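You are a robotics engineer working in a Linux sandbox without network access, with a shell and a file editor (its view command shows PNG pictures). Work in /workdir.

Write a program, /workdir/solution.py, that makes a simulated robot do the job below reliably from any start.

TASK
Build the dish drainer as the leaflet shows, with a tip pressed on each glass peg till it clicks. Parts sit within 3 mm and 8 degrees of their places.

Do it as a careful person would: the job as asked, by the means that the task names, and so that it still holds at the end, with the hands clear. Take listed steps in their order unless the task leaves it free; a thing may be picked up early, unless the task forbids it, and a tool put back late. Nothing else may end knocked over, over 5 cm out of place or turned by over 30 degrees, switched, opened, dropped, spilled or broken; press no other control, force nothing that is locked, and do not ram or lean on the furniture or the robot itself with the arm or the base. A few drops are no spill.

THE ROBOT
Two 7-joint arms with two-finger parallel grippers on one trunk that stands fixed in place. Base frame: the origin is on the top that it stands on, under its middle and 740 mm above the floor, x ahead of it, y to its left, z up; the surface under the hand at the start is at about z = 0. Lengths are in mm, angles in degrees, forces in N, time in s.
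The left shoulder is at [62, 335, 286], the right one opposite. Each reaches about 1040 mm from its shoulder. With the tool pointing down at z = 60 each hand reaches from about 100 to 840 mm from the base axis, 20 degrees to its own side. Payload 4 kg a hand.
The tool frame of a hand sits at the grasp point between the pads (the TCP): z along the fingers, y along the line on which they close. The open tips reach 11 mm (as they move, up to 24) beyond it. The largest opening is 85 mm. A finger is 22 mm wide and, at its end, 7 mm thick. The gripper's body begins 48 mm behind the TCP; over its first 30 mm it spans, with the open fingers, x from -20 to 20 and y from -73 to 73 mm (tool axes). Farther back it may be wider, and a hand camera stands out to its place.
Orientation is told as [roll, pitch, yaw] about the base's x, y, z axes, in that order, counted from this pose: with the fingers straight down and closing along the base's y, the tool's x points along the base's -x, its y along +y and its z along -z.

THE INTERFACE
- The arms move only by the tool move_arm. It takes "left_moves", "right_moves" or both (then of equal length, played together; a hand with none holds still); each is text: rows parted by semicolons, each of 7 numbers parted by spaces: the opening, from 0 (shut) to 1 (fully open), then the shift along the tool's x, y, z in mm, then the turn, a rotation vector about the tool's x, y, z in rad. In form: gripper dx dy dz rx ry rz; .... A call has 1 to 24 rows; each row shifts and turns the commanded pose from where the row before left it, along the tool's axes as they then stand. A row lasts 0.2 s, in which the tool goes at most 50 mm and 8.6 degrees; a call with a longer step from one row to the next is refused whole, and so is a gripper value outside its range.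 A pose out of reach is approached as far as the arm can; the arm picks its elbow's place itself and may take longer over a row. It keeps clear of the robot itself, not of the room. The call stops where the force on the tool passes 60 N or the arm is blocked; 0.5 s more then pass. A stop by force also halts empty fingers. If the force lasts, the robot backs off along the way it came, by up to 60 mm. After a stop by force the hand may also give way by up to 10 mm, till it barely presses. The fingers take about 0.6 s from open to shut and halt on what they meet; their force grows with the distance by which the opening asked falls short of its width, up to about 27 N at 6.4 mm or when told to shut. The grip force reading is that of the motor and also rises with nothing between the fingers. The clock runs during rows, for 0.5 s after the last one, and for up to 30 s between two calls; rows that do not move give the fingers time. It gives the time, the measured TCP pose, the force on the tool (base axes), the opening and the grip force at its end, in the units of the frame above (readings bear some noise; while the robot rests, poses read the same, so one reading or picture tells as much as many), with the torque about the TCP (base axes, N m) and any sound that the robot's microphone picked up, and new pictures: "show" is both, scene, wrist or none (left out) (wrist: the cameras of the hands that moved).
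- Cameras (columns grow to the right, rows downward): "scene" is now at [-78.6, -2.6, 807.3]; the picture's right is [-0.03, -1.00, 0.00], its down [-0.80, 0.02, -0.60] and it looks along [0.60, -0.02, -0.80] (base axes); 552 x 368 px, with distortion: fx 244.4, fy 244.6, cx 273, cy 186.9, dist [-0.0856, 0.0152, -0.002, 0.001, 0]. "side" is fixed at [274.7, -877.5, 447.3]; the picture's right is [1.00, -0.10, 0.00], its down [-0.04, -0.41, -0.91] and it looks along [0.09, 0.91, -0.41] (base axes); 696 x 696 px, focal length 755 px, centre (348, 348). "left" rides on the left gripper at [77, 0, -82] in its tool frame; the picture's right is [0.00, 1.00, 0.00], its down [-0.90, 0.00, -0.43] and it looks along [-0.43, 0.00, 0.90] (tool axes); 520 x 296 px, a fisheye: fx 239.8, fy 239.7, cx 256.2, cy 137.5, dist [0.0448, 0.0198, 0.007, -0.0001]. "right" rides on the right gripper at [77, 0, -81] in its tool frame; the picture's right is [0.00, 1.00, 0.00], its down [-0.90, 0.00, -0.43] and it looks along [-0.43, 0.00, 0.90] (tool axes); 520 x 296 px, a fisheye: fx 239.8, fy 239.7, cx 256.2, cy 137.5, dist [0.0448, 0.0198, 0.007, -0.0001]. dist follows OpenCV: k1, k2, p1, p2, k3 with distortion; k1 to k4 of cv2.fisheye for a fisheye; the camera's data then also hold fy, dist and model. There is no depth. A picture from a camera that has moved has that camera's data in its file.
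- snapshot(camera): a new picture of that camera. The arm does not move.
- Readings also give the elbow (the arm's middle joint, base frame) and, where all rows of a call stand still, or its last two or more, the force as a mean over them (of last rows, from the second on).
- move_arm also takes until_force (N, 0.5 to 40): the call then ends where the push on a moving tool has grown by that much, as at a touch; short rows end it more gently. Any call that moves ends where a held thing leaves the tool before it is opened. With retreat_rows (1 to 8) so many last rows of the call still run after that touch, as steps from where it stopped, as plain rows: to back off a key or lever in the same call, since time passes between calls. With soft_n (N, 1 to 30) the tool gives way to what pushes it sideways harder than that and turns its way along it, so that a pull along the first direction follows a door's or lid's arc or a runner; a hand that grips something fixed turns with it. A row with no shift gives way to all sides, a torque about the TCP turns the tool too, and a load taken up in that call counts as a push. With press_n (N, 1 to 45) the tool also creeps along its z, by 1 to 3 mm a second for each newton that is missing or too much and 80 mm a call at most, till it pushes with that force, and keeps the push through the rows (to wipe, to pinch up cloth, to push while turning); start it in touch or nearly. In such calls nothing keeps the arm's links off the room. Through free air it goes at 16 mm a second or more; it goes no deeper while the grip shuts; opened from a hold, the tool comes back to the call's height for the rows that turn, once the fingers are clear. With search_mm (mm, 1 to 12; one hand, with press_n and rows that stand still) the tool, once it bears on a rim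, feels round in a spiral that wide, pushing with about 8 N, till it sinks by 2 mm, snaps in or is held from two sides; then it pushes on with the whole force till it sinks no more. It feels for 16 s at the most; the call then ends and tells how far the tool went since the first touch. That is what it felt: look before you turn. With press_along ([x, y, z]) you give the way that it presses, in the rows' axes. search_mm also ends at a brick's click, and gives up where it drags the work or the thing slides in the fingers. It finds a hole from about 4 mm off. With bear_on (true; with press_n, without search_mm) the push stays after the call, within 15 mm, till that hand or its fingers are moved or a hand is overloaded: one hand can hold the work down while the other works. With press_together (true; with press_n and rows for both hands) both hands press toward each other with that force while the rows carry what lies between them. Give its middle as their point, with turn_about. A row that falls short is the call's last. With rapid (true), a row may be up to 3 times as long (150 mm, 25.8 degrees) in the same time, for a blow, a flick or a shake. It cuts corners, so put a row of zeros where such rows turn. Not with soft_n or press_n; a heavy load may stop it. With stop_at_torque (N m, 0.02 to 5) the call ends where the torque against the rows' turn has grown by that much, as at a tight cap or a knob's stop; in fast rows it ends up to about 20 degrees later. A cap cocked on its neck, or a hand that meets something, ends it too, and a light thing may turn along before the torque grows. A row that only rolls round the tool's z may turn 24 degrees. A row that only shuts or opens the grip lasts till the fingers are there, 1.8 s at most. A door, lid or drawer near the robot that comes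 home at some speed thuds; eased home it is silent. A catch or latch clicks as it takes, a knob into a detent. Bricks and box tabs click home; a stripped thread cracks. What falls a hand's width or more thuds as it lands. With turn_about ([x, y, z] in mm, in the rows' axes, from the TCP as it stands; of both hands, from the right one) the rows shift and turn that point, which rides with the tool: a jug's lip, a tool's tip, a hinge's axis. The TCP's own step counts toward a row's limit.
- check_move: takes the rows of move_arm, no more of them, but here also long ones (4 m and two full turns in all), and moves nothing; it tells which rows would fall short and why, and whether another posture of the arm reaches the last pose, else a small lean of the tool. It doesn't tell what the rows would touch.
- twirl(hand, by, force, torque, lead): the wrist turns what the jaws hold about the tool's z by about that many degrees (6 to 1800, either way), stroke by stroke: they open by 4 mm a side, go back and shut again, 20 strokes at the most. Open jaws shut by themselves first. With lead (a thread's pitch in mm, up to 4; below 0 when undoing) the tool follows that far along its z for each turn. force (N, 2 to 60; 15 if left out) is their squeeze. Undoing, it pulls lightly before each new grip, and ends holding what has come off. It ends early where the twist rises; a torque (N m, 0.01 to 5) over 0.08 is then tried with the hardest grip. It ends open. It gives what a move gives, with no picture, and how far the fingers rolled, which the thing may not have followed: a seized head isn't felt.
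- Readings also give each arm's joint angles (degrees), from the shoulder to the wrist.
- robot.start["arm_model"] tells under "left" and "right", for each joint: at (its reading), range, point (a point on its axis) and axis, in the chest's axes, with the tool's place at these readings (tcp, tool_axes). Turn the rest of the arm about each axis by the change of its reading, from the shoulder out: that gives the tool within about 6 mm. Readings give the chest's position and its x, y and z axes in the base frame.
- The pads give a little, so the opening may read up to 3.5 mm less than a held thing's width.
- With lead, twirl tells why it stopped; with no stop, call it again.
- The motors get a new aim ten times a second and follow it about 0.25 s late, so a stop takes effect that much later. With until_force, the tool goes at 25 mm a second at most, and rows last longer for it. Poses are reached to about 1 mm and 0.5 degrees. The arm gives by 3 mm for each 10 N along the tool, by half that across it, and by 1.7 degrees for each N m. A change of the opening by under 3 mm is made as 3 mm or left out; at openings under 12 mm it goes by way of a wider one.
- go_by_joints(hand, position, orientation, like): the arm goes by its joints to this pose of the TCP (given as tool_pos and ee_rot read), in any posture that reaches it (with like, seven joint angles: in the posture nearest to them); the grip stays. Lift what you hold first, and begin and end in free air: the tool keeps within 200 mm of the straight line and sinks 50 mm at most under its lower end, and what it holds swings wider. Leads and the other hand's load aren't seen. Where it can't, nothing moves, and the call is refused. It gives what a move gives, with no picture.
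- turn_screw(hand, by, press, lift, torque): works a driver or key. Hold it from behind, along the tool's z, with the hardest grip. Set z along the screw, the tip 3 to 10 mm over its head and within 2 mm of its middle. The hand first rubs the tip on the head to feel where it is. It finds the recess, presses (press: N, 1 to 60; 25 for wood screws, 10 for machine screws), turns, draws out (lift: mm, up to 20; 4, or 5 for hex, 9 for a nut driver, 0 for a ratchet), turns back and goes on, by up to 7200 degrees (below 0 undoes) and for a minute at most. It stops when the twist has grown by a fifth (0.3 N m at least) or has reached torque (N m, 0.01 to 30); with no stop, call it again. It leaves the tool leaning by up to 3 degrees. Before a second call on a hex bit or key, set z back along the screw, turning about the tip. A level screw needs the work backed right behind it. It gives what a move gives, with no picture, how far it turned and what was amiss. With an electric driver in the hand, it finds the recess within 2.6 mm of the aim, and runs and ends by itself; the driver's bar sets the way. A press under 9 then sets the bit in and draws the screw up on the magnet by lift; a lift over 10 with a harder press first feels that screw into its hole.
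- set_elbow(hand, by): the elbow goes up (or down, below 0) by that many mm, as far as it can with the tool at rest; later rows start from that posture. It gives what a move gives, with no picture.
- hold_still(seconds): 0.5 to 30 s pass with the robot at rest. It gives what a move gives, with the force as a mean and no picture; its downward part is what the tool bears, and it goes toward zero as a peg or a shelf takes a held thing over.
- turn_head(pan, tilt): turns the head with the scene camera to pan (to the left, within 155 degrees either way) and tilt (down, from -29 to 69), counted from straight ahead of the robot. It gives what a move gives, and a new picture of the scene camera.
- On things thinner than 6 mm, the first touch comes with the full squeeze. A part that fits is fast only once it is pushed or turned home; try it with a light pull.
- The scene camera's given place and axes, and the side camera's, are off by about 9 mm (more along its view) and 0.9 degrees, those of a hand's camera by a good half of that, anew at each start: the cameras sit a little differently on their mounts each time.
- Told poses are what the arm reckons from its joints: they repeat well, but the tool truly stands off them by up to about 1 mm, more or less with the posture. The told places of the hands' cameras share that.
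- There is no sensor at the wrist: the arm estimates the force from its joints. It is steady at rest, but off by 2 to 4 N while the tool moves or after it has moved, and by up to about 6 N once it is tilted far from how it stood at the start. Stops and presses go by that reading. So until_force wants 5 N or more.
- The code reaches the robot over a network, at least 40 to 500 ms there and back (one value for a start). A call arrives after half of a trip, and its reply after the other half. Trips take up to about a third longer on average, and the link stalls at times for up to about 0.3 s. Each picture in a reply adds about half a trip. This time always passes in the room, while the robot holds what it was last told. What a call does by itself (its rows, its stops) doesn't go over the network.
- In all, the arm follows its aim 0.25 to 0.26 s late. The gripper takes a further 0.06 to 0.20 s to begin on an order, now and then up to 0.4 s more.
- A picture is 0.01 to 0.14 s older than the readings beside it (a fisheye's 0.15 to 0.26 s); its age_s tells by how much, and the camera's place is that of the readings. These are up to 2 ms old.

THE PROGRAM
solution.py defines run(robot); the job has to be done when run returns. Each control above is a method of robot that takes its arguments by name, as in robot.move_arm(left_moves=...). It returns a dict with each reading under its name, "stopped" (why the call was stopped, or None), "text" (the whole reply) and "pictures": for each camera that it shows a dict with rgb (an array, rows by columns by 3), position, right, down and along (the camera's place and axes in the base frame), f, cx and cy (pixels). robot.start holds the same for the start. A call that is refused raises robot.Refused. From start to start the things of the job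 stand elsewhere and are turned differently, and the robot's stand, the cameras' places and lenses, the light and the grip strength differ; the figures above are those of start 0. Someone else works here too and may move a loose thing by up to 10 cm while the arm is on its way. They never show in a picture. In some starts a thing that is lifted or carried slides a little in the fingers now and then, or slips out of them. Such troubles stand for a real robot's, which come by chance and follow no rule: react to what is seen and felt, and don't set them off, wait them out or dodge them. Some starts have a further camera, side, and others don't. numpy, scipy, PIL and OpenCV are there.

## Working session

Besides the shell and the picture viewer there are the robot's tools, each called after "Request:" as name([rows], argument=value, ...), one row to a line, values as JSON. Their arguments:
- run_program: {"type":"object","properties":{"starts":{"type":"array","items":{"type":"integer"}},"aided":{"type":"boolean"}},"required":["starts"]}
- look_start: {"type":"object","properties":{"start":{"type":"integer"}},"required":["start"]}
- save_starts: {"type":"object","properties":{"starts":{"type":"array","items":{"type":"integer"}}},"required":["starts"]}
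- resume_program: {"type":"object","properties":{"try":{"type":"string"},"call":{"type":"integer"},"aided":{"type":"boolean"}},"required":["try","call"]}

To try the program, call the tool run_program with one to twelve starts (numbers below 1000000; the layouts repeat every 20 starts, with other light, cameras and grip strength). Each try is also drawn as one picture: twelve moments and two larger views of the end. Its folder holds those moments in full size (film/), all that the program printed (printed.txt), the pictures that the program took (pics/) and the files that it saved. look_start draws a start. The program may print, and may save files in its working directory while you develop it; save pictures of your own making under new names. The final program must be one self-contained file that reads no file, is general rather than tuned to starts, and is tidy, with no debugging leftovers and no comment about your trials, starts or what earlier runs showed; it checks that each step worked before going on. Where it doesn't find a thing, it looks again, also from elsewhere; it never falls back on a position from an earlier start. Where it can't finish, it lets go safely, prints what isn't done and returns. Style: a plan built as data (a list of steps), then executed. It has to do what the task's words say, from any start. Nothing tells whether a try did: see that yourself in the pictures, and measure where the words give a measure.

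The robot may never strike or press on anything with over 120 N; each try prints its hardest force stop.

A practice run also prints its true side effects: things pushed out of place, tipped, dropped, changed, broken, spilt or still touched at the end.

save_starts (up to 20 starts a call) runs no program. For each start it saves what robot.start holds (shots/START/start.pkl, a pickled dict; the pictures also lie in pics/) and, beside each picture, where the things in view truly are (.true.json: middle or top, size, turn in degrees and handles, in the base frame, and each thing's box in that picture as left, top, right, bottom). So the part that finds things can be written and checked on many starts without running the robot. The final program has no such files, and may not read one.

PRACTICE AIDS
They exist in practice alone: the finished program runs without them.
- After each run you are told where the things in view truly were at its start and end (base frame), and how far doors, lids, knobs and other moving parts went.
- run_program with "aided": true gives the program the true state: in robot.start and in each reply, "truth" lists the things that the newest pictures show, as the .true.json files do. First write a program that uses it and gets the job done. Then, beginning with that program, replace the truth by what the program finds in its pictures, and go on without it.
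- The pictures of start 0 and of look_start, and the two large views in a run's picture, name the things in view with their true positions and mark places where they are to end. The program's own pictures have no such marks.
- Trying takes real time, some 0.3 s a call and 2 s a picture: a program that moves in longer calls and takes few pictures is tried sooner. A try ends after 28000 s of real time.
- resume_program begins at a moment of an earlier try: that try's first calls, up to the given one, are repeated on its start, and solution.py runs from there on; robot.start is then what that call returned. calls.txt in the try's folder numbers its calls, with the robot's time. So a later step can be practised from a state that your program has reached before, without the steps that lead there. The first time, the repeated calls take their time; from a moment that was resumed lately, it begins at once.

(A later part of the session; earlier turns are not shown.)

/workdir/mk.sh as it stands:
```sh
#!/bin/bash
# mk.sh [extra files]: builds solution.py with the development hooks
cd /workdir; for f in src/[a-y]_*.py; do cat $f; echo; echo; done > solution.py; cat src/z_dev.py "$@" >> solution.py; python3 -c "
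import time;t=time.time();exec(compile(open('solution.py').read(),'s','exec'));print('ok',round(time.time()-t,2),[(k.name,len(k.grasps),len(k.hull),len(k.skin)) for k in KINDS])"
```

```bash
cd /workdir && cat src/e_scene.py
```

```text
# ---------------------------------------------------------------- what is where

SKY = np.array([0, 0, 1e5])
CLOSE, IN_RANGE = 230.0, 450.0
PRESENT = 0.5


def hinged(T, about, mm, degrees):
    """A chain of frames for a pose, whose first frame is free about another pose."""
    return [Frame(about, mm, degrees), Frame(inverse(about) @ T)]


def ground_under(points, solids):
    return SKY[2] - solids.cast(SKY, unit(points * (1, 1, 0) - SKY))[0] * -unit(points * (1, 1, 0) - SKY)[:, 2]


def settled(kind, T, solids):
    """The pose in which a part comes to lie on the solids, leaning if it must."""
    points, middle = carry(T, kind.hull), carry(T, kind.middle)
    need = ground_under(points, solids).clip(0, 130) - points[:, 2]
    plane = np.column_stack([np.ones(len(points)), (points - middle)[:, :2]])
    lean = (-0.3, 0.3) if kind.size > 50 else (0, 0)
    lift, a, b = linprog([1, 0, 0], -plane, -need, bounds=[(None, None), lean, lean]).x
    return shift(z=lift) @ shift(*middle) @ from_twist([0, 0, 0, b, -a, 0]) @ shift(*-middle) @ T


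def level_grid(xs, ys, z, step):
    return np.stack(np.meshgrid(np.arange(*xs, step), np.arange(*ys, step), [z], indexing="ij"), -1)[:, :, 0] * 1.0


def match_kit(view, hiding, step=6):
    """The kit's rough pose from its look from above, and how well that matches."""
    def signs(rgb):
        rgb = rgb + 8.0
        return np.float32(np.stack([2 * np.log(rgb[..., 2] / rgb[..., 0]).clip(-0.7, 0.3),
                                    np.log(rgb.mean(-1)).clip(4.3, 6)], -1))

    spots = level_grid((-210, 150), (-460, 460), TRAY_FLOOR, step)
    pattern = signs(expected_colours(Model.joined([KIT, TABLE]), SKY, unit(spots - SKY).reshape(-1, 3)))
    pattern = ((pattern - pattern.mean(0)) / pattern.std(0)).reshape(*spots.shape[:2], 2)
    area, eye = level_grid((-300, 1000), (-1000, 1000), TRAY_FLOOR, step), view.T[:3, 3]
    pixels = view.pixels(area)
    shown = view.inside(pixels) & (hiding.cast(eye, unit(area - eye).reshape(-1, 3))[1] < 0).reshape(area.shape[:2])
    seen = signs(view.colours(pixels))
    seen = np.float32((seen - seen[shown].mean(0)) / seen[shown].std(0) * shown[..., None])
    found = []
    for yaw in range(-45, 46, 3):
        cells = np.float32((carry(turn(Z, yaw), area) - area[0, 0]) / step)
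        scores = cv2.matchTemplate(cv2.remap(seen, cells[..., 1], cells[..., 0], cv2.INTER_LINEAR), pattern, cv2.TM_CCORR)
        place = area[np.unravel_index(scores.argmax(), scores.shape)] - spots[0, 0]
        found.append((scores.max(), turn(Z, yaw) @ shift(*place)))
    return max(found, key=lambda pair: pair[0])[1]


class Part:
    """One part. Its chain ends in its pose, and the first frame tells how freely that may be set right."""

    def __init__(self, kind, chain, seen_from=np.inf, standing=False):
        self.kind, self.chain, self.seen_from, self.standing = kind, chain, seen_from, standing
        self.slot = None

    @classmethod
    def lying(cls, kind, T, seen_from):
        lean = 4 if kind.size > 50 else 1.5
        return cls(kind, hinged(T, shift(*carry(T, kind.middle)), (8, 8, lean * 0.7), (lean, lean, 15)), seen_from)

    @classmethod
    def upright(cls, kind, T, mm, degrees):
        return cls(kind, hinged(T, T, mm, degrees), standing=True)

    @property
    def T(self):
        return chained(self.chain)

    @property
    def middle(self):
        return carry(self.T, self.kind.middle)

    @property
    def body(self):
        return Body(self.kind.model, self.chain)


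class Scene:
    """The kit, the parts, and whatever else was seen on the table."""

    def __init__(self, rig):
        self.rig, self.kit, self.parts = rig, None, []
        self.clutter, self.hints = np.zeros((0, 4)), []

    def loose(self, kind=None):
        return [part for part in self.parts if part.slot is None and kind in (None, part.kind)]

    def missing(self):
        """The kinds of which not all parts are accounted for."""
        known = [part.kind for part in self.parts + [arm.load for arm in self.rig.arms if arm.load]]
        return [kind for kind in KINDS if known.count(kind) < kind.count]

    def stock_stands(self):
        """The parts that come in holders, till the pictures say otherwise."""
        for kind, places, mm, degrees in ((PEG, PEG_STANDS, (0.7, 0.7, 0.15), (2, 2, 0.1)),
                                          (HOOP, HOOP_STANDS, (0.5, 0.5, 0.15), (2.5, 0.3, 0.5)),
                                          (DIVIDER, [DIVIDER_STAND], (0.6, 1.5, 0.15), (0.4, 2, 1.5))):
            self.parts += [Part.upright(kind, self.kit.T @ shift(*xy, MAT_TOP), mm, degrees) for xy in places]

    def supports(self, without=()):
        """What a part can lie on."""
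        return Model.joined([KIT.at(self.kit.T), TABLE.at(self.kit.T)] + [
            part.kind.model.at(part.T) for part in self.parts if part.slot and part not in without])

    def obstacles(self, without=(), apart_from=None):
        return Model.joined(
            [KIT.at(self.kit.T), TABLE.at(self.kit.T), ROOM.at(self.kit.T), TRUNK]
            + ([as_solids(self.clutter)] if len(self.clutter) else [])
            + [arm.kin.column() for arm in self.rig.arms if arm is not apart_from]
            + [part.kind.model.at(part.T) for part in self.parts if part not in without])

    def sight(self, view, bodies):
        """These bodies in a view, with all else that it shows."""
        others = [Body(model, [self.kit]) for model in (TRAY, BOARD, TABLE, ROOM)] + [Body(TRUNK, [])]
        others += [part.body for part in self.parts] + view.robot
        return Sight(view, bodies, [other for other in others if not any(
            other.model is body.model and other.chain[-1:] == body.chain[-1:] for body in bodies)])

    def refine(self, part, views, reaches=(5, 3, 2)):
        return fit([self.sight(view, [part.body]) for view in views], part.chain[:1], reaches, 2.0)

    def visible(self, view, part):
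        """The share of a part that nothing hides from a view."""
        points, eye = carry(part.T, part.kind.hull), view.T[:3, 3]
        distance = placed(self.sight(view, [part.body]).others).cast(eye, unit(points - eye))[0]
        return np.mean(view.inside(view.pixels(points), 1) & (distance > np.linalg.norm(points - eye, axis=1) - 4))

    def confirm(self, part, views, reaches=(5, 3, 2)):
        """Fits a part to the views if they show it where it is thought to be."""
        before = part.chain[0].T
        edges = self.refine(part, views, reaches)
        if agreement(edges[-1:], 1.2) > PRESENT:
            part.seen_from = min(part.seen_from, np.linalg.norm(part.middle - views[-1].T[:3, 3]))
            return True
        part.chain[0].T = before
        return False

    def update(self, view, study=None):
        """Checks the parts that lie about against a view, and finds missing ones. One may be studied afresh."""
        eye = view.T[:3, 3]
        for part in self.loose():
            distance = np.linalg.norm(part.middle - eye)
            if part.standing or distance > IN_RANGE or self.visible(view, part) < 0.6:
                continue
            before = part.chain[0].T, part.seen_from
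            if part is study or not self.confirm(part, [view]):
                self.parts.remove(part)
            elif distance > before[1]:
                part.chain[0].T = before[0]
        if self.missing():
            self.discover(view)

    def discover(self, view):
        """Adds the parts that explain the view's stray patches of colour; notes patches that want a better look."""
        ground = Ground(view, placed(self.sight(view, []).others))
        self.note_clutter(ground)
        for colour in (TEAL, BAMBOO, CREAM):
            evidence = ground.evidence(colour)
            for _ in range(8 if colour == TEAL else 4):
                kinds = [kind for kind in self.missing() if kind.colour == colour]
                patch, area, spot = ground.largest_patch(evidence) if kinds else (None, 0, None)
                if area < (70 if colour == TEAL else 350):
                    break
                part, covered = self.explain(Matcher(view, evidence, patch), area, kinds)
                evidence[covered] = 0
                if part:
                    self.parts.append(part)
                else:
                    self.hints.append((area * (10 if colour == TEAL else 1), spot))

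    def explain(self, matcher, area, kinds):
        """The part that best accounts for a patch, or None, and the pixels that this deals with."""
        view, supports, patch = matcher.view, self.supports(), matcher.patch
        guesses = [guess for kind in kinds if area < 0.8 * kind.size ** 2 + 900
                   for rest in kind.rests for guess in matcher.guesses(kind, rest, supports)]
        guesses.sort(key=lambda guess: -guess[0])
        tried = []
        for score, kind, T in guesses[:7]:
            if score < max(0.6 * guesses[0][0], 0.25 * matcher.evidence[patch].sum()):
                break
            part = Part.lying(kind, settled(kind, T, supports), np.linalg.norm(T[:3, 3] - view.T[:3, 3]))
            visible = self.visible(view, part)
            if visible < 0.7 and not tried:
                break
            hits = self.refine(part, [view], (6, 4, 2))[0].confirmed()
            covered = matcher.silhouette(kind, part.T)
            inside = matcher.evidence[covered]
            if visible > 0.7 and hits.sum() > PRESENT * max(len(hits), 12) and inside.sum() > 0.3 * abs(inside).sum():
                tried.append((inside.sum(), 2 * hits.sum() - len(hits), part, covered))
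        if not tried:
            return None, patch
        most_filled, most_edges = (max(max(entry[k] for entry in tried), 1) for k in (0, 1))
        _, _, part, covered = max(tried, key=lambda entry: 2 * entry[0] / most_filled + entry[1] / most_edges)
        return part, cv2.dilate(np.uint8(covered), np.ones((5, 5))) > 0

    def note_clutter(self, ground):
        """Things that are no part of the kit, told by their red, become obstacles."""
        row, column = np.nonzero(ground.evidence(RED) > 0)
        if len(row):
            spots = ground.view.on_level(np.column_stack([column, row]), 16)
            self.clutter = np.pad(thinned(np.vstack([self.clutter[:, :3], spots]), 25), ((0, 0), (0, 1)), constant_values=20)


class Ground:
    """The parts of a view that should show the bare tray, board or table, and what else they show."""

    def __init__(self, view, scene):
        self.view = view
        pixels = np.stack(np.meshgrid(*(np.arange(1, n, 3) for n in view.size)), -1)
        distance, index, _ = scene.cast(view.T[:3, 3], view.rays(pixels).reshape(-1, 3))
        self.distance, index = (cv2.resize(np.float32(layer.reshape(pixels.shape[:2])), None, fx=3, fy=3,
                                           interpolation=cv2.INTER_NEAREST)[:view.size[1], :view.size[0]]
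                                for layer in (distance, index))
        tray, kit = len(TRAY.kind), len(KIT.kind)
        self.open = self.shrunk((index >= 0) & (index <= kit), 5) & (self.distance < IN_RANGE + 60)
        self.tray, self.rim = (~self.shrunk(~where, 5) for where in ((index >= 0) & (index < tray), index == tray))
        self.mat, self.table = index == tray + 1, ~self.shrunk(index != kit, 5)
        self.red, self.green, self.blue = np.log(view.smooth + 6).transpose(2, 0, 1)

    @staticmethod
    def shrunk(mask, size):
        return cv2.erode(np.uint8(mask), np.ones((size, size))) > 0

    @staticmethod
    def excess(values, where, usual, spread):
        """By how much the values stand out from those round about on a surface."""
        level = usual
        for limit in (4 * spread, spread):
            weight = np.float32(where & (abs(values - level) < limit))
            total, count = (cv2.blur(cv2.blur(layer, (45, 45)), (45, 45)) for layer in (values * weight, weight))
            level = (total + 0.01 * usual) / (count + 0.01)
        return values - level

    def evidence(self, colour):
        """For each pixel, from -1 to 1, whether it has this colour; 0 where the view cannot tell."""
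        yellow = self.green - self.blue
        if colour == TEAL:
            score = (self.green - self.red - 0.17) / 0.1
        elif colour == RED:
            score = (self.red - self.green - 0.6) / 0.1
        else:
            over_wood = self.excess(yellow, self.table & self.open, 0.36, 0.06)
            if colour == BAMBOO:
                score = np.where(self.table, over_wood - 0.075, yellow - 0.33) / 0.04
                score = np.minimum(score, (self.red - self.green) / 0.05) * ~self.rim
            else:
                usual = np.median(self.green[self.mat]) if self.mat.any() else 5.0
                over_mat = self.excess(self.green, self.mat, usual, 0.12)
                score = np.where(self.table, (-over_wood - 0.14) / 0.04, (over_mat - 0.18) / 0.08)
                score = np.minimum(score, (self.red - self.green + 0.1) / 0.05) * ~self.tray
        return np.float32(score.clip(-1, 1) * self.open)

    def largest_patch(self, evidence):
        """The largest patch that speaks for a colour: its pixels, its area in square mm and its place."""
        solid = cv2.morphologyEx(np.uint8(evidence > 0), cv2.MORPH_OPEN, np.ones((4, 4)))
        count, labels = cv2.connectedComponents(cv2.dilate(solid, np.ones((3, 3))) | cv2.dilate(solid, np.ones((15, 15))) & self.rim)
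        labels = labels * solid
        scale = np.where(solid, self.distance / self.view.focal[0], 0)
        areas = np.bincount(labels.ravel(), scale.ravel() ** 2, count)
        if count < 2:
            return None, 0, None
        patch = labels == areas.argmax()
        return patch, areas.max(), self.view.on_level(np.argwhere(patch).mean(0)[::-1], 30)


class Matcher:
    """Slides a part's silhouette over a patch of colour."""

    def __init__(self, view, evidence, patch):
        self.view, self.eye, self.evidence, self.patch = view, view.T[:3, 3], evidence, patch
        row, column = np.nonzero(patch)
        self.centre = np.array([column.mean(), row.mean()])
        self.stride = max(1, int(np.sqrt(patch.sum()) / 14))
        self.span = max(np.ptp(row), np.ptp(column)) // (2 * self.stride) + 3
        self.coarse = cv2.blur(evidence, (self.stride, self.stride))

    def window(self, centre, radius):
        steps = self.stride * np.arange(-radius, radius + 1)
        return np.float32(np.stack(np.meshgrid(centre[0] + steps, centre[1] + steps), -1))

    def coloured(self, kind, T, rays):
        index = kind.model.at(T).cast(self.eye, rays.reshape(-1, 3))[1]
        alike = abs(unit(kind.model.colour) - unit(kind.colour)).sum(1) < 0.3
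        return ((index >= 0) & (alike[index] | (kind.model.kind[index] == DISC))).reshape(rays.shape[:-1])

    def silhouette(self, kind, T):
        corners = self.view.pixels(carry(T, kind.hull))
        (left, top), (right, bottom) = np.int32([corners.min(0), corners.max(0) + 2]).clip(0, self.view.size)
        covered = np.zeros(self.evidence.shape, bool)
        pixels = np.stack(np.meshgrid(np.arange(left, right), np.arange(top, bottom)), -1)
        covered[top:bottom, left:right] = self.coloured(kind, T, self.view.rays(pixels))
        return covered

    def guesses(self, kind, rest, supports):
        """The best places for a part that lies this way, as score, kind and pose."""
        tinted = kind.model.centre[(kind.model.colour == kind.colour).all(1)].mean(0)
        height = carry(rest, tinted)[2] - carry(rest, kind.hull)[:, 2].min()
        level = height + MAT_TOP
        for _ in range(2):
            level = height + np.clip(ground_under(self.view.on_level(self.centre[None], level), supports)[0], 0, 45)
        spot = self.view.on_level(self.centre, level)
        on_axis = abs(rest[2, 2]) > 0.9
        yaws = np.arange(0, 1 if on_axis and kind.round else 180 if on_axis else 360, 10 if kind.size > 50 else 30)
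        radius = int(0.6 * kind.size * self.view.focal[0] / np.linalg.norm(spot - self.eye) / self.stride) + 1
        if radius > 6 * self.span + 8:
            return []
        rays = self.view.rays(self.window(self.centre, radius))
        area = cv2.remap(self.coarse, self.window(self.centre, radius + self.span), None, cv2.INTER_LINEAR)
        found = []
        for yaw in yaws:
            T = turn(Z, yaw) @ rest @ shift(*kind.middle - tinted)
            T = pose(spot - carry(T, tinted) + T[:3, 3], T[:3, :3])
            scores = cv2.matchTemplate(area, np.float32(self.coloured(kind, T, rays)), cv2.TM_CCORR)
            slid = (np.array(np.unravel_index(scores.argmax(), scores.shape))[::-1] - self.span) * self.stride
            found.append((scores.max() * self.stride ** 2, kind,
                          shift(*self.view.on_level(self.centre + slid, level) - spot) @ T))
        best = max(range(len(found)), key=lambda k: found[k][0])
        return [found[best]] + ([] if on_axis else [found[(best + len(found) // 2) % len(found)]])
```

```bash
cd /workdir && cat src/d_arm.py src/f_paths.py
```

```text
# ---------------------------------------------------------------- the arms

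HAND_DOWN = pose(axes=np.diag([-1.0, 1, -1]))
ENDLESS = np.array([True, False, True, False, True, False, True])


class Kinematics:
    """One arm's joints (radians), for choosing postures and foreseeing joint moves."""

    def __init__(self, told, chest):
        self.points = carry(chest, told["point"])
        self.axes = unit(np.array(told["axis"]) @ chest[:3, :3].T)
        self.zero = np.radians(told["at"])
        self.limits = np.radians(told["range"])
        x, _, z = np.array(told["tool_axes"], float)
        self.tool = chest @ pose(told["tcp"], axes_along(z, x))
        self.foot = self.points[0] * (1, 1, 0)
        self.sense = np.sign(self.axes[0, 2])

    def forward(self, joints):
        """For each posture: the joints' points and axes, and the tool's pose."""
        n = len(joints)
        turns = Rotation.from_rotvec(((joints - self.zero)[..., None] * self.axes).reshape(-1, 3))
        turns = turns.as_matrix().reshape(n, 7, 3, 3)
        R, p = np.tile(np.eye(3), (n, 1, 1)), np.zeros((n, 3))
        points, axes = np.empty((n, 7, 3)), np.empty((n, 7, 3))
        for k in range(7):
            points[:, k], axes[:, k] = R @ self.points[k] + p, R @ self.axes[k]
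            R = R @ turns[:, k]
            p = points[:, k] - R @ self.points[k]
        tools = np.tile(np.eye(4), (n, 1, 1))
        tools[:, :3, :3], tools[:, :3, 3] = R @ self.tool[:3, :3], R @ self.tool[:3, 3] + p
        return points, axes, tools

    def strain(self, joints):
        """How awkward each posture is, and the slope of that."""
        half = (self.limits[:, 1] - self.limits[:, 0]) / 2
        used = ((joints - self.limits.mean(1)) / half).clip(-1.05, 1.05)
        sideways = np.array([0, 0, 0.25, 0, 0.04, 0, 0.02])
        return (used ** 10 + sideways * joints ** 2).sum(1), 10 * used ** 9 / half + 2 * sideways * joints

    def solve(self, targets, seeds, ease=0.0, rounds=24):
        """The postures near the seeds that reach the targets, and which of them do so inside the limits."""
        joints = np.array(seeds, float)
        for k in range(rounds):
            points, axes, tools = self.forward(joints)
            miss = np.hstack([(targets[:, :3, 3] - tools[:, :3, 3]) / 400,
                              Rotation.from_matrix(targets[:, :3, :3] @ tools[:, :3, :3].swapaxes(1, 2)).as_rotvec()])
            J = np.concatenate([np.cross(axes, tools[:, None, :3, 3] - points) / 400, axes], 2).swapaxes(1, 2)
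            wish = (-ease * self.strain(joints)[1]).clip(-0.3, 0.3) * (k < rounds - 5)
            rest = miss[..., None] - J @ wish[..., None]
            step = wish + (J.swapaxes(1, 2) @ np.linalg.solve(J @ J.swapaxes(1, 2) + 0.002 * np.eye(6), rest))[..., 0]
            joints += step / np.maximum(1, abs(step).max(1, keepdims=True) / 0.5)
            if ease:
                joints = np.where(ENDLESS, (joints + np.pi) % (2 * np.pi) - np.pi, joints)
        margin = np.radians([10, 6, 10, 4, 10, 5, 10])
        inside = ((joints > self.limits[:, 0] + margin) & (joints < self.limits[:, 1] - margin)).all(1)
        return joints, inside & (np.linalg.norm(miss, axis=1) < 0.004) & (joints[:, 3] > np.radians(18))

    def seeds(self, target):
        wrist = carry(target, (0, 0, -310)) - self.foot
        bearing = self.sense * np.arctan2(wrist[1], wrist[0])
        return [[bearing + 0.6 * elbow, 0.5, elbow, 1.6, -0.4 * elbow, 1.1, roll]
                for elbow in (-0.9, 0, 0.9) for roll in (-1.6, 1.6)]

    def link_balls(self, points):
        """The upper arm and the forearm as balls."""
        along = np.vstack([np.linspace(points[1], points[3], 8)[2:], np.linspace(points[3], points[5], 7)[1:]])
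        return np.column_stack([along, np.full(len(along), 56.0)])

    def column(self):
        return Model.of([rod(self.foot, self.foot + 170 * Z, 47, UNKNOWN),
                         rod(self.foot + 170 * Z, self.foot + 335 * Z, 60, UNKNOWN)])


class Setback(Exception):
    """An action did not go as planned."""


class Slipped(Setback):
    """The thing in hand has left the fingers."""


class Arm:
    """One arm's readings and plain moves. Poses are true ones: told ones, set right by what the camera saw."""

    def __init__(self, rig, name):
        self.rig, self.name = rig, name
        start = rig.reading
        chest = pose(start["chest position"], Rotation.from_matrix(np.transpose(start["chest axes"])).as_matrix())
        self.kin = Kinematics(start["arm_model"][name], chest)
        self.asked = min(self.opening, FULL_OPENING)
        self.error = np.eye(4)
        self.mount = None
        self.load, self.grasp, self.held_width = None, None, None

    def read(self, what):
        return self.rig.reading[f"{self.name}_{what}"]

    @property
    def told(self):
        turned = Rotation.from_euler("xyz", self.read("ee_rot"), degrees=True).as_matrix()
        return pose(self.read("tool_pos"), turned) @ HAND_DOWN

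    @property
    def T(self):
        return self.error @ self.told

    @property
    def joints(self):
        return np.radians(self.read("joint angles"))

    @property
    def opening(self):
        return self.read("gripper_width")

    def row(self, twist=np.zeros(6)):
        return " ".join(f"{value:.5f}" for value in (self.asked / FULL_OPENING, *twist))

    def play(self, rows, **options):
        self.rig.call("move_arm", **{f"{self.name}_moves": "; ".join(rows)}, **options)
        return self.rig.reading["stopped"]

    def rows_between(self, start, end, step):
        distance, angle = gap_between(start, end)
        n = int(max(distance / step, angle / 7) + 1)
        spin = twist_of(inverse(start) @ end)[3:] / n
        rows, axes = [], start[:3, :3]
        for _ in range(n):
            rows.append(self.row(np.r_[axes.T @ (end - start)[:3, 3] / n, spin]))
            axes = axes @ cv2.Rodrigues(spin)[0]
        return rows

    def glide(self, *poses, step=40.0, rest=0, **options):
        """Straight through the poses. Returns why the move was stopped, if it was."""
        steps = np.broadcast_to(step, len(poses))
        rows = [row for leg in zip((self.T, *poses), poses, steps) for row in self.rows_between(*leg)]
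        rows += [self.row()] * rest
        for k in range(0, len(rows), 24):
            stopped = self.play(rows[k:k + 24], **options)
            if stopped:
                return stopped
        return None

    def grip(self, opening):
        self.asked = float(np.clip(opening, 0, FULL_OPENING))
        self.play([self.row()] * 2)

    def check_load(self):
        if self.load and self.opening < self.held_width - 2.5:
            raise Slipped(f"the {self.load.kind.name} slipped out of the {self.name} hand")

    def swing(self, joints, T):
        """By the joints to this pose, in this posture."""
        told = inverse(self.error) @ T @ HAND_DOWN
        self.rig.call("go_by_joints", hand=self.name, position=told[:3, 3].tolist(), like=np.degrees(joints).tolist(),
                      orientation=Rotation.from_matrix(told[:3, :3]).as_euler("xyz", degrees=True).tolist())
        return self.rig.reading["stopped"]

    def look(self):
        """A view from the hand's camera; its chain is the tool's frame and the camera's mount."""
        self.play([self.row()] * 2, show="wrist")
        pictures = self.rig.reading["pictures"]
        picture = pictures.get(self.name) or self.rig.robot.snapshot(camera=self.name)["pictures"][self.name]
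        if self.mount is None:
            self.mount = Frame(inverse(self.told) @ camera_pose(picture), (4, 4, 8), 0.6)
        tool = Frame(self.T, 0.4, 0.08)
        robot = [Body(finger_model(self.opening), [tool]), Body(hand_mask(self.opening), [tool]),
                 Body(Model.joined([self.kin.column(), self.rig.other(self).solids()]), [])]
        if self.load:
            robot.append(Body(self.load.kind.model, [tool] + self.load.chain))
        return View(picture, [tool, self.mount], robot)

    def adopt(self, view):
        """Takes over where the newest view shows the tool to be."""
        self.error = view.chain[0].T @ inverse(self.told)

    def balls(self):
        points, _, _ = self.kin.forward(self.joints[None])
        return np.vstack([self.kin.link_balls(points[0]), balls_at(self.T, np.vstack(hand_balls(self.opening)))])

    def solids(self):
        return Model.joined([as_solids(self.balls()), self.kin.column()])


def camera_pose(picture):
    return pose(picture["position"], axes_along(picture["along"], picture["right"]))


class Rig:
    """The robot and its newest readings."""

    def __init__(self, robot):
        self.robot, self.reading = robot, robot.start
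        self.arms = [Arm(self, "left"), Arm(self, "right")]

    def call(self, control, **arguments):
        try:
            self.reading = getattr(self.robot, control)(**arguments)
        except self.robot.Refused as refusal:
            raise Setback(f"{control} was refused: {refusal}") from None

    def other(self, arm):
        return self.arms[arm is self.arms[0]]

    def head_view(self, pan, tilt):
        self.call("turn_head", pan=pan, tilt=tilt)
        picture = self.reading["pictures"]["scene"]
        return View(picture, [Frame(camera_pose(picture), 12, 1.5)], [Body(arm.solids(), []) for arm in self.arms])
# ---------------------------------------------------------------- choosing postures and travelling between them

# A path is a list of tool poses, each with the fingers' opening there.
Option = namedtuple("Option", "path cost")
Reach = namedtuple("Reach", "arm path joints cost")
FINGER_ROOM, HAND_ROOM, ARM_ROOM, TRAVEL_ROOM = 0.7, 3.0, 15.0, 18.0
CLEAR_HEIGHT = 165.0


def raised(T, by):
    return shift(z=by) @ T


def backed(T, by):
    return T @ shift(z=-by)


def hand_room(path, solids):
    """Spare room round the hand along a path; below zero where it would touch."""
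    stops = [path[0]]
    for (start, _), (end, opening) in zip(path, path[1:]):
        count = int(gap_between(start, end)[0] / 12) + 1
        stops += [(start + (end - start) * (k + 1) / count, opening) for k in range(count)]
    room = np.inf
    for T, opening in sorted(stops, key=lambda stop: stop[0][2, 3]):
        fingers, rest = hand_balls(opening)
        balls = np.vstack([fingers + (0, 0, 0, FINGER_ROOM), rest + (0, 0, 0, HAND_ROOM)])
        room = min(room, ball_gap(balls_at(T, balls), solids))
        if room < 0:
            break
    return room


def roomy(options, solids):
    """The options that the hand has room for, the tight ones made dearer."""
    rooms = [hand_room(option.path, solids) for option in options]
    return [Option(option.path, option.cost + 0.6 / (1 + room)) for option, room in zip(options, rooms) if room >= 0]


class Mover:
    """Finds postures that an arm can take without touching anything, and brings it there."""

    def __init__(self, rig, scene):
        self.rig, self.scene = rig, scene

    def reach(self, arm, options, start):
        """The cheapest way for an arm to follow one of the options, coming from a posture; or None."""
        if not options:
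            return None
        kin, solids = arm.kin, self.scene.obstacles(apart_from=arm)
        seeds = np.array([kin.seeds(option.path[0][0]) for option in options])
        tries = seeds.shape[1]
        joints, good, strain, stages = seeds.reshape(-1, 7), True, 0, []
        for k in range(len(options[0].path)):
            targets = np.repeat([option.path[k][0] for option in options], tries, 0)
            joints, reached = kin.solve(targets, joints, *((0.0, 6) if k else (0.5, 24)))
            good, strain = good & reached, np.maximum(strain, kin.strain(joints)[0])
            stages.append(joints)
        stages = np.stack(stages, 1)
        costs = np.repeat([option.cost for option in options], tries) + strain + 0.25 * abs(stages[:, 0] - start).max(1)
        for k in sorted(np.nonzero(good)[0], key=lambda k: costs[k]):
            if all(ball_gap(kin.link_balls(points), solids) > ARM_ROOM for points in kin.forward(stages[k])[0]):
                return Reach(arm, options[k // tries].path, stages[k], costs[k])
        return None

    def carried(self, arm):
        """The hand and its load as balls in the tool's frame."""
        balls = list(hand_balls(arm.opening))
        if arm.load:
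            balls.append(balls_at(arm.load.T, arm.load.kind.skin))
        return np.vstack(balls)

    def swing_is_clear(self, arm, start, end, room):
        count = int(np.degrees(abs(end - start).max()) / 5) + 4
        points, _, tools = arm.kin.forward(np.linspace(start, end, count))
        other = as_solids(self.rig.other(arm).balls())
        solids = Model.joined([self.scene.obstacles(), other])
        around = Model.joined([self.scene.obstacles(apart_from=arm), other])
        hand = self.carried(arm)
        return all(ball_gap(balls_at(tool, hand), solids) > room and ball_gap(arm.kin.link_balls(p), around) > 5
                   for p, tool in zip(points, tools))

    def heights(self, arm, T, joints):
        """This pose and higher ones, each with its posture."""
        balls = balls_at(T, self.carried(arm))
        lowest = (balls[:, 2] - balls[:, 3]).min()
        result = [(T, joints)]
        for level in (CLEAR_HEIGHT - 70, CLEAR_HEIGHT, CLEAR_HEIGHT + 70):
            if level > lowest + 15:
                higher = raised(T, level - lowest)
                found, reached = arm.kin.solve(higher[None], result[-1][1][None], rounds=10)
                if not reached[0] or ball_gap(balls_at(higher, hand_balls(arm.opening)[1]), self.scene.obstacles()) < 0:
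                    break
                result.append((higher, found[0]))
        return result

    def route(self, arm, T, joints):
        """A pose to rise to, postures to swing through, and the pose to come down from."""
        ends = sorted(itertools.product(self.heights(arm, arm.T, arm.joints), self.heights(arm, T, joints)),
                      key=lambda pair: pair[0][0][2, 3] + pair[1][0][2, 3])
        for room in (TRAVEL_ROOM, TRAVEL_ROOM / 3):
            for (up, start), (down, end) in ends:
                if self.swing_is_clear(arm, start, end, room):
                    return up, [start, end], down
            for (up, start), (down, end) in (ends[-1], ends[0]):
                for share in (0.5, 0.2, 0.8):
                    via = start + share * (end - start)
                    via[1:6] = np.radians([5, np.degrees(via[2]) / 2, 85, 0, 80])
                    if self.swing_is_clear(arm, start, via, room) and self.swing_is_clear(arm, via, end, room):
                        return up, [start, via, end], down
        raise Setback(f"the {arm.name} arm has no free way to its goal")

    def stages(self, arm, start, end):
        """Cuts a joint move into pieces that each keep near to a straight line."""
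        places = arm.kin.forward(np.linspace(start, end, 9))[2][:, :3, 3]
        astray = np.linalg.norm(places - np.linspace(places[0], places[-1], 9), axis=1).max()
        if astray < 130 and places[:, 2].min() > min(places[0, 2], places[-1, 2]) - 30:
            return [end]
        return self.stages(arm, start, (start + end) / 2) + self.stages(arm, (start + end) / 2, end)

    def go(self, reach):
        """Brings an arm to the start of its path, with the other one out of the way."""
        self.park(self.rig.other(reach.arm))
        self.travel(reach.arm, reach.path[0][0], reach.joints[0])

    def travel(self, arm, T, joints):
        """Brings the tool to a pose in free air, in the given posture."""
        up, postures, down = self.route(arm, T, joints)
        if up[2, 3] > arm.T[2, 3] + 1:
            self.expect(arm, arm.glide(up))
        steps = [q for a, b in zip(postures, postures[1:]) for q in self.stages(arm, a, b)]
        for q in steps[:-1]:
            self.expect(arm, arm.swing(q, arm.kin.forward(q[None])[2][0]))
        self.expect(arm, arm.swing(steps[-1], down))
        if down is not T:
            self.expect(arm, arm.glide(T))
        if gap_between(arm.T, T)[0] > 6:
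            raise Setback(f"the {arm.name} arm fell short of its goal")

    def expect(self, arm, stopped):
        """Checks a move through free air."""
        arm.check_load()
        if stopped:
            raise Setback(f"the {arm.name} arm was stopped: {stopped}")

    def rise(self, arm):
        """Lifts a hand clear of the parts."""
        top = self.heights(arm, arm.T, arm.joints)[:3][-1][0]
        if top[2, 3] > arm.T[2, 3] + 1:
            self.expect(arm, arm.glide(top))

    def parking(self, arm):
        return np.radians([10 * arm.kin.sense * np.sign(arm.kin.foot[1]), -18, 0, 72, 0, 58, 0])

    def parked(self, arm):
        return abs(arm.joints - self.parking(arm)).max() < 0.3

    def changeover(self, arm):
        """The cost of getting the other arm out of this one's way."""
        return 0 if self.parked(self.rig.other(arm)) else 0.4

    def park(self, arm):
        if not self.parked(arm):
            self.travel(arm, arm.kin.forward(self.parking(arm)[None])[2][0], self.parking(arm))
```

```bash
cd /workdir && cat src/g_looking.py src/z_dev.py dev.py t7.py exp/e5.py; ls exp runs; ls runs/007_start21 runs/007_start21/views
```

```text
# ---------------------------------------------------------------- looking about

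HEAD_TURNS = [(0, 55), (25, 55), (-25, 55), (0, 40), (45, 45), (-45, 45)]
CALIBRATION_VIEWS = [(180, 15), (180, 35), (180, -12), (110, 10), (250, 10), (140, 30), (220, 30), (60, 15)]


def aimed(spot, distance, yaw, pitch):
    """The tool's pose that shows a spot in the middle of the hand's camera."""
    axes = (turn(Z, yaw) @ turn(Y, pitch) @ HAND_DOWN)[:3, :3]
    return pose(spot - axes @ (np.array([77, 0, -82]) + distance * np.array([-0.43, 0, 0.9])), axes)


class Lookout:
    """Finds the kit, sets the cameras right, and searches for parts."""

    def __init__(self, rig, scene, mover):
        self.rig, self.scene, self.mover = rig, scene, mover
        self.unseen = np.zeros((0, 3))

    def kit_bodies(self):
        return [Body(TRAY, [self.scene.kit]), Body(BOARD, [self.scene.kit])]

    def find_kit(self):
        for pan, tilt in HEAD_TURNS:
            view = self.rig.head_view(pan, tilt)
            self.scene.kit = Frame(match_kit(view, placed(view.robot)), (20, 20, 0.5), (0.05, 0.05, 3))
            sight = self.scene.sight(view, self.kit_bodies())
            if agreement(fit([sight], view.chain, (6, 4, 2), 2.0)) > 0.55:
                self.scene.stock_stands()
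                return
        raise Setback("the tray was not found")

    def calibrate(self, arm):
        """Finds how the hand's camera sits on the hand, from several views of the tray. Returns the views."""
        views, first = [], all(other.mount is None for other in self.rig.arms)
        self.open_hand(arm)
        for yaw, pitch in CALIBRATION_VIEWS:
            path = [(aimed(carry(self.scene.kit.T, (0, 0, 25)), 270, yaw, pitch), FULL_OPENING)]
            reach = self.mover.reach(arm, roomy([Option(path, 0)], self.scene.obstacles()), arm.joints)
            if reach is None:
                continue
            self.mover.go(reach)
            views.append(arm.look())
            if len(views) >= 4 and self.fit_camera(arm, views, first):
                return views
        raise Setback(f"the {arm.name} hand's camera could not be set right")

    def fit_camera(self, arm, views, first):
        start = match_kit(views[0], placed(views[0].robot)) if first else self.scene.kit.T
        kit = Frame(start, (15, 15, 1.5) if first else 0.6, (0.2, 0.2, 3) if first else 0.1)
        arm.mount.T = arm.mount.expected.copy()
        sights = [Sight(view, [Body(TRAY, [kit]), view.robot[0]], [Body(BOARD, [kit])] + view.robot[1:]) for view in views]
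        fit(sights, [kit, arm.mount], (14, 12, 8, 6), 5.0)
        edges = fit(sights, [kit, arm.mount] + [view.chain[0] for view in views], (4, 3, 2, 2))
        if agreement(edges) < 0.65:
            return False
        if first:
            self.scene.kit, self.scene.parts = Frame(kit.T), []
            self.scene.stock_stands()
        arm.error = self.scene.kit.T @ inverse(kit.T)
        for view in views:
            view.chain[0].T = view.chain[0].expected = arm.error @ view.chain[0].T
        return True

    def open_hand(self, arm):
        if arm.load is None and arm.opening < FULL_OPENING - 5:
            self.mover.rise(arm)
            arm.grip(FULL_OPENING)

    def view_of(self, spot, distance, avoid=()):
        """A view of a spot by the hand that has it easiest, from a side other than those of the given views."""
        options = [Option([(aimed(spot, distance + more, yaw, pitch), FULL_OPENING)], 0.01 * abs(pitch - 18) + more / 100)
                   for yaw in range(0, 360, 45) for pitch in (18, -5, 40) for more in (0, 70)]
        options = [option for option in options
                   if all(gap_between(option.path[0][0], view.chain[0].T)[1] > 50 for view in avoid)]
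        options = roomy([option for option in options if self.shows(option.path[0][0], spot)], self.scene.obstacles())
        reaches = [self.mover.reach(arm, options, arm.joints) for arm in self.rig.arms if arm.load is None]
        if not any(reaches):
            return None
        reach = min(filter(None, reaches), key=lambda reach: reach.cost + self.mover.changeover(reach.arm))
        self.open_hand(reach.arm)
        self.mover.go(reach)
        return reach.arm.look()

    def shows(self, T, spot):
        """Whether the robot and the room leave the line of sight free."""
        eye = carry(T, (77, 0, -82))
        solids = Model.joined([ROOM.at(self.scene.kit.T), TRUNK] + [arm.kin.column() for arm in self.rig.arms])
        return solids.cast(eye, unit(spot - eye)[None])[0][0] > np.linalg.norm(spot - eye)

    def take_in(self, view):
        self.scene.update(view)
        eye = view.T[:3, 3]
        distance = np.linalg.norm(self.unseen - eye, axis=1)
        free = placed(self.scene.sight(view, []).others).cast(eye, unit(self.unseen - eye))[0] > distance - 15
        self.unseen = self.unseen[~(free & view.inside(view.pixels(self.unseen), 12) & (distance < 460))]

    def search(self, near, views=(), limit=14):
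        """Looks over the table, outward from a spot, till every part is accounted for."""
        spots = carry(self.scene.kit.T, level_grid((-380, 340), (-680, 700), 30, 40).reshape(-1, 3))
        fixed = Model.joined([ROOM.at(self.scene.kit.T), TRUNK] + [arm.kin.column() for arm in self.rig.arms])
        self.unseen = spots[(fixed.clearance(spots) > 10) & (spots[:, 0] > 0)]
        for view in views:
            self.take_in(view)
        for _ in range(limit):
            if not self.scene.missing() or not len(self.unseen):
                break
            weight = np.exp(-np.linalg.norm(self.unseen - near, axis=1) / 150)
            apart = np.linalg.norm(self.unseen[:, None] - self.unseen, axis=2)
            best = (np.exp(-(apart / 130) ** 2) @ weight).argmax()
            spot, self.unseen = self.unseen[best], self.unseen[apart[best] > 60]
            view = self.view_of(spot, 290)
            if view:
                self.take_in(view)

    def prepare(self):
        self.find_kit()
        arms = sorted(self.rig.arms, key=lambda arm: -arm.kin.foot[1])
        views = [view for arm in arms for view in self.calibrate(arm)]
        self.search(carry(self.scene.kit.T, (-180, 0, 30)), views)


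# ======== development hooks
import pickle as _pk, time as _tm, os as _os
np.set_printoptions(suppress=True, linewidth=200, precision=2)
_LOG = dict(views=[], n=0, t0=_tm.time(), rig=None, scene=None)
def six(T): v=twist_of(T); return np.r_[v[:3],np.degrees(v[3:])].round(2)
def desc(p):
    T=p.T; return f"{p.kind.name.split()[-1]}{p.middle.round(1).tolist()} tilt{np.degrees(np.arccos(T[2,2].clip(-1,1))):.0f} yaw{np.degrees(np.arctan2(T[1,1],T[0,1]))-90:.0f} d{p.seen_from:.0f}"
def say(*a):
    r=_LOG['rig']; print(f"[{r.reading['time']:.0f}s c{_LOG['n']} r{_tm.time()-_LOG['t0']:.0f}]",*a,flush=True)
def _wrap(cls,name):
    def deco(f):
        old=getattr(cls,name)
        setattr(cls,name,lambda *a,**k: f(old,*a,**k))
    return deco
@_wrap(Rig,'__init__')
def _(old,s,robot): old(s,robot); _LOG['rig']=s; _pk.dump({k:v for k,v in robot.start.items() if k!='pictures'},open('start.pkl','wb'))
@_wrap(Scene,'__init__')
def _(old,s,rig): old(s,rig); _LOG['scene']=s
@_wrap(Rig,'call')
def _(old,s,c,**k):
    old(s,c,**k); _LOG['n']+=1
    with open('replies.txt','a') as f: f.write(f"--- {_LOG['n']} {c} { {a:(b if len(str(b))<60 else str(b)[:60]+'..') for a,b in k.items()} }\n{s.reading['text']}\n")
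def _pstate(p): return dict(kind=p.kind.name,chain=[(f.T.copy(),f.expected.copy(),f.spread.copy()) for f in p.chain],seen=p.seen_from,standing=p.standing,slot=p.slot.name if p.slot else None)
@_wrap(Arm,'look')
def _(old,s):
    v=old(s); sc=_LOG['scene']; r=s.rig.reading; i=len(_LOG['views']); v.number=i; _LOG['views'].append(1)
    _os.makedirs('views',exist_ok=True)
    _pk.dump(dict(cam=s.name,pic=r['pictures'].get(s.name),reading={k:x for k,x in r.items() if k!='pictures'},error={a.name:a.error for a in s.rig.arms},mount=s.mount.T.copy(),mount0=s.mount.expected,
        kit=sc.kit.T.copy(),parts=[_pstate(p) for p in sc.parts],load=_pstate(s.load) if s.load else None,grasp=tuple(s.grasp) if s.grasp else None,clutter=sc.clutter,call=_LOG['n']),open(f'views/{i}.pkl','wb'))
    return v
@_wrap(Scene,'update')
def _(old,s,view,*a,**k):
    before=list(s.parts); t=_tm.time(); r=old(s,view,*a,**k)
    gone=[p for p in before if p not in s.parts]; new=[p for p in s.parts if p not in before]
    if gone or new: say(f"  view {getattr(view,'number','-')} ({_tm.time()-t:.1f}s)",*['-'+desc(p)+';' for p in gone],*['+'+desc(p)+';' for p in new])
    return r
@_wrap(Lookout,'fit_camera')
def _(old,s,arm,views,first):
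    r=old(s,arm,views,first); say('camera',arm.name,r,six(inverse(arm.mount.expected)@arm.mount.T),'kit',six(s.scene.kit.T),'err',six(arm.error)); return r
@_wrap(Lookout,'search')
def _(old,s,*a,**k):
    r=old(s,*a,**k); say('search done; missing',[k.name for k in s.scene.missing()]); return r
import pickle,sys,glob,time,json
for f in sorted(glob.glob('/workdir/src/[a-y]_*.py')): exec(compile(open(f).read(),f,'exec'))
np.set_printoptions(suppress=True,linewidth=200,precision=2)
def six(T): v=twist_of(T); return np.r_[v[:3],np.degrees(v[3:])].round(2)
def draw(groups,s=2,flip=True):
    v=groups[0].view; im=cv2.resize(v.rgb[:,:,::-1],None,fx=s,fy=s,interpolation=cv2.INTER_CUBIC)
    for e in groups:
        if e.view is not v: continue
        for p,ok in zip(v.pixels(e.points()),e.confirmed()):
            x,y=((p+.5)*s-.5).round().astype(int); im[max(y,0):y+2,max(x,0):x+2]=(0,255,0) if ok else (0,0,255)
    return np.ascontiguousarray(im[::-1,::-1]) if flip and v.fisheye else im
def montage(ims,cols,name='v/m.png'):
    H=max(i.shape[0] for i in ims);W=max(i.shape[1] for i in ims)
    ims=[np.pad(i,((0,H-i.shape[0]),(0,W-i.shape[1]),(0,0))) for i in ims]
    while len(ims)%cols: ims.append(ims[0]*0)
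    cv2.imwrite(name,np.vstack([np.hstack(ims[i:i+cols]) for i in range(0,len(ims),cols)]))
def byview(groups):
    d={}
    for e in groups: d.setdefault(id(e.view),[]).append(e)
    return list(d.values())
class FR:
    class Refused(Exception): pass
def fake(s):
    r=FR(); r.start=pickle.load(open(f'shots/{s}/start.pkl','rb')); return Rig(r)
def truth(s):
    return list({(t['name'],tuple(t['centre'])):t for f in glob.glob(f'shots/{s}/pics/*.true.json') for t in json.load(open(f))['things']}.values())
def paint(view,bodies,s=2,flip=True):
    im=cv2.resize(view.rgb[:,:,::-1],None,fx=s,fy=s,interpolation=cv2.INTER_CUBIC); eye=view.T[:3,3]
    for b in bodies:
        m=b.model.at(chained(b.chain)); P=m.outline(eye,.6/s/view.focal[0]*2)[0]
        P=P[m.cast(eye,unit(P-eye))[0]>np.linalg.norm(P-eye,axis=1)-.5]; px=view.pixels(P); px=((px[view.inside(px,0)]+.5)*s-.5).round().astype(int)
        im[px[:,1],px[:,0]]=(255,0,255)
    return np.ascontiguousarray(im[::-1,::-1]) if flip and view.fisheye else im
def desc(p):
    T=p.T; return f"{p.kind.name.split()[-1]}{p.middle.round(1).tolist()} tilt{np.degrees(np.arccos(T[2,2].clip(-1,1))):.0f} yaw{np.degrees(np.arctan2(T[1,1],T[0,1]))-90:.0f} d{p.seen_from:.0f}"
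KN={k.name:k for k in KINDS}
class Run:
    """replays the saved views of a run"""
    def __init__(s,run):
        s.run=run if '/' in run else 'runs/'+run; r=FR(); r.start=pickle.load(open(s.run+'/start.pkl','rb')); s.rig=Rig(r); s.scene=Scene(s.rig); s.truth=r.start.get('truth')
        s.n=len(glob.glob(s.run+'/views/*.pkl')); s.mover=Mover(s.rig,s.scene); s.lookout=Lookout(s.rig,s.scene,s.mover)
        s.rig.call=lambda *a,**k:None
    def raw(s,i): return pickle.load(open(f'{s.run}/views/{i}.pkl','rb'))
    def part(s,p):
        ch=[]
        for T,E,sp in p['chain']: f=Frame(E); f.T=T; f.spread=sp; ch.append(f)
        q=Part(KN[p['kind']],ch,p['seen'],p['standing']); q.slot=p['slot'] and next(x for x in PLAN if x.name==p['slot']); return q
    def view(s,i,state=True):
        d=s.raw(i); s.rig.reading=dict(d['reading'],pictures={d['cam']:d['pic']}); arm=[a for a in s.rig.arms if a.name==d['cam']][0]; s.arm=arm; s.d=d
        if state:
            for a in s.rig.arms: a.error=d['error'][a.name]; a.load=None
            arm.mount=Frame(d['mount']); s.scene.kit=Frame(d['kit']); s.scene.parts=[s.part(p) for p in d['parts']]; s.scene.clutter=d['clutter']
            arm.load=s.part(d['load']) if d['load'] else None; arm.grasp=d['grasp'] and Grasp(*d['grasp'])
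        v=arm.look(); v.number=i; return v
    def calibrated(s):
        try: kit,mounts,errors=pickle.load(open(s.run+'/cal.pkl','rb'))
        except FileNotFoundError:
            s.scene.kit=Frame(s.raw(0)['kit'])
            for k,arm in enumerate(s.rig.arms):
                vs=[s.view(i,False) for i in range(4*k,4*k+4)]; assert s.lookout.fit_camera(arm,vs,k==0)
            kit,mounts,errors=s.scene.kit.T,[a.mount.T for a in s.rig.arms],[a.error for a in s.rig.arms]; pickle.dump((kit,mounts,errors),open(s.run+'/cal.pkl','wb'))
        s.scene.kit=Frame(kit); s.scene.parts=[]; s.scene.stock_stands()
        for a,m,e in zip(s.rig.arms,mounts,errors): a.mount=Frame(m); a.error=e
        return s
def tdesc(T): return ' '.join(f"{t['name'].split()[-1]}{[int(x) for x in t['centre']]}y{t['yaw']:.0f}t{t['tilt']}" for t in T if t['name'] not in('plate hoop','glass peg','pot divider'))
exec(open('dev.py').read())
ims=[]
for run,idx in(('007_start21',(0,2,8,9,13)),('007_start27',(0,2,6)),('007_start34',(1,4,8)),('007_start36',(9,12)),('007_start23',(3,8))):
    R=Run(run).calibrated()
    for i in idx:
        v=R.view(i,False); im=v.rgb[:,:,::-1].copy(); t=time.time(); g=Ground(v,placed(R.scene.sight(v,[]).others)); t=time.time()-t
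        m=im.copy(); m[g.evidence(BAMBOO)>0]=(0,0,255); m[g.evidence(TEAL)>0]=(255,0,0); m[g.evidence(CREAM)>0]=(0,255,0); m[~g.open]//=2
        ims.append(m[::-1,::-1])
print(t)
montage(ims,3)
def run(robot):
    rig=Rig(robot); sc=Scene(rig); mv=Mover(rig,sc); lo=Lookout(rig,sc,mv)
    lo.prepare()
    say('; '.join(desc(p) for p in sc.parts if not p.standing),sum(p.standing for p in sc.parts))
exp:
e1.py
e2.py
e3.py
e4.py
e5.py
lib0.py

runs:
002_start1
003_start0
004_start0
005_start7
006_start0
006_start10
007_start21
007_start23
007_start25
007_start27
007_start34
007_start36
runs/007_start21:
cal.pkl
calls.txt
film
film.png
pics
printed.txt
replies.txt
solution.py
start.pkl
views

runs/007_start21/views:
0.pkl
1.pkl
10.pkl
11.pkl
12.pkl
13.pkl
14.pkl
15.pkl
16.pkl
17.pkl
2.pkl
3.pkl
4.pkl
5.pkl
6.pkl
7.pkl
8.pkl
9.pkl
```

View /workdir/start0/pics/000_scene.png

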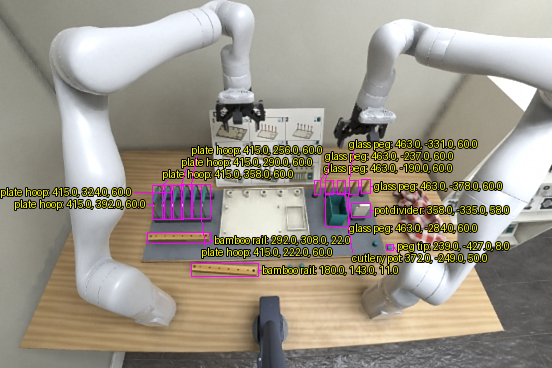

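View /workdir/start0/pics/000_side.png

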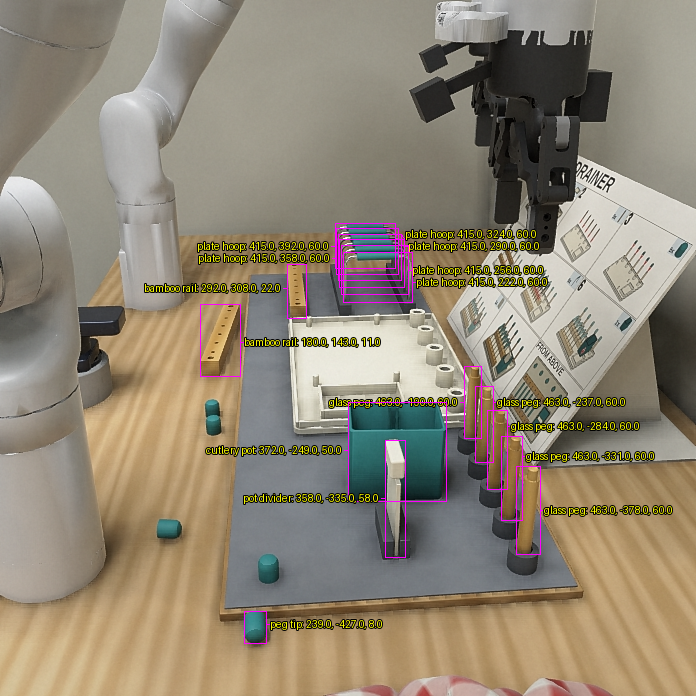

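```bash
cd /workdir && git add -A src dev.py mk.sh exp >/dev/null 2>&1; git -c user.name=a -c user.email=a@b commit -qm "base" ; sed -i 's/np.arange(1, n, 3) for n in view.size/np.arange(1, n + 2, 3) for n in view.size/' src/e_scene.py && export OMP_NUM_THREADS=1 OPENBLAS_NUM_THREADS=1 && time python3 t7.py
```

```text
0.1870250701904297bash: git: command not found

real	0m6.527s
user	0m5.305s
sys	0m1.162s
```

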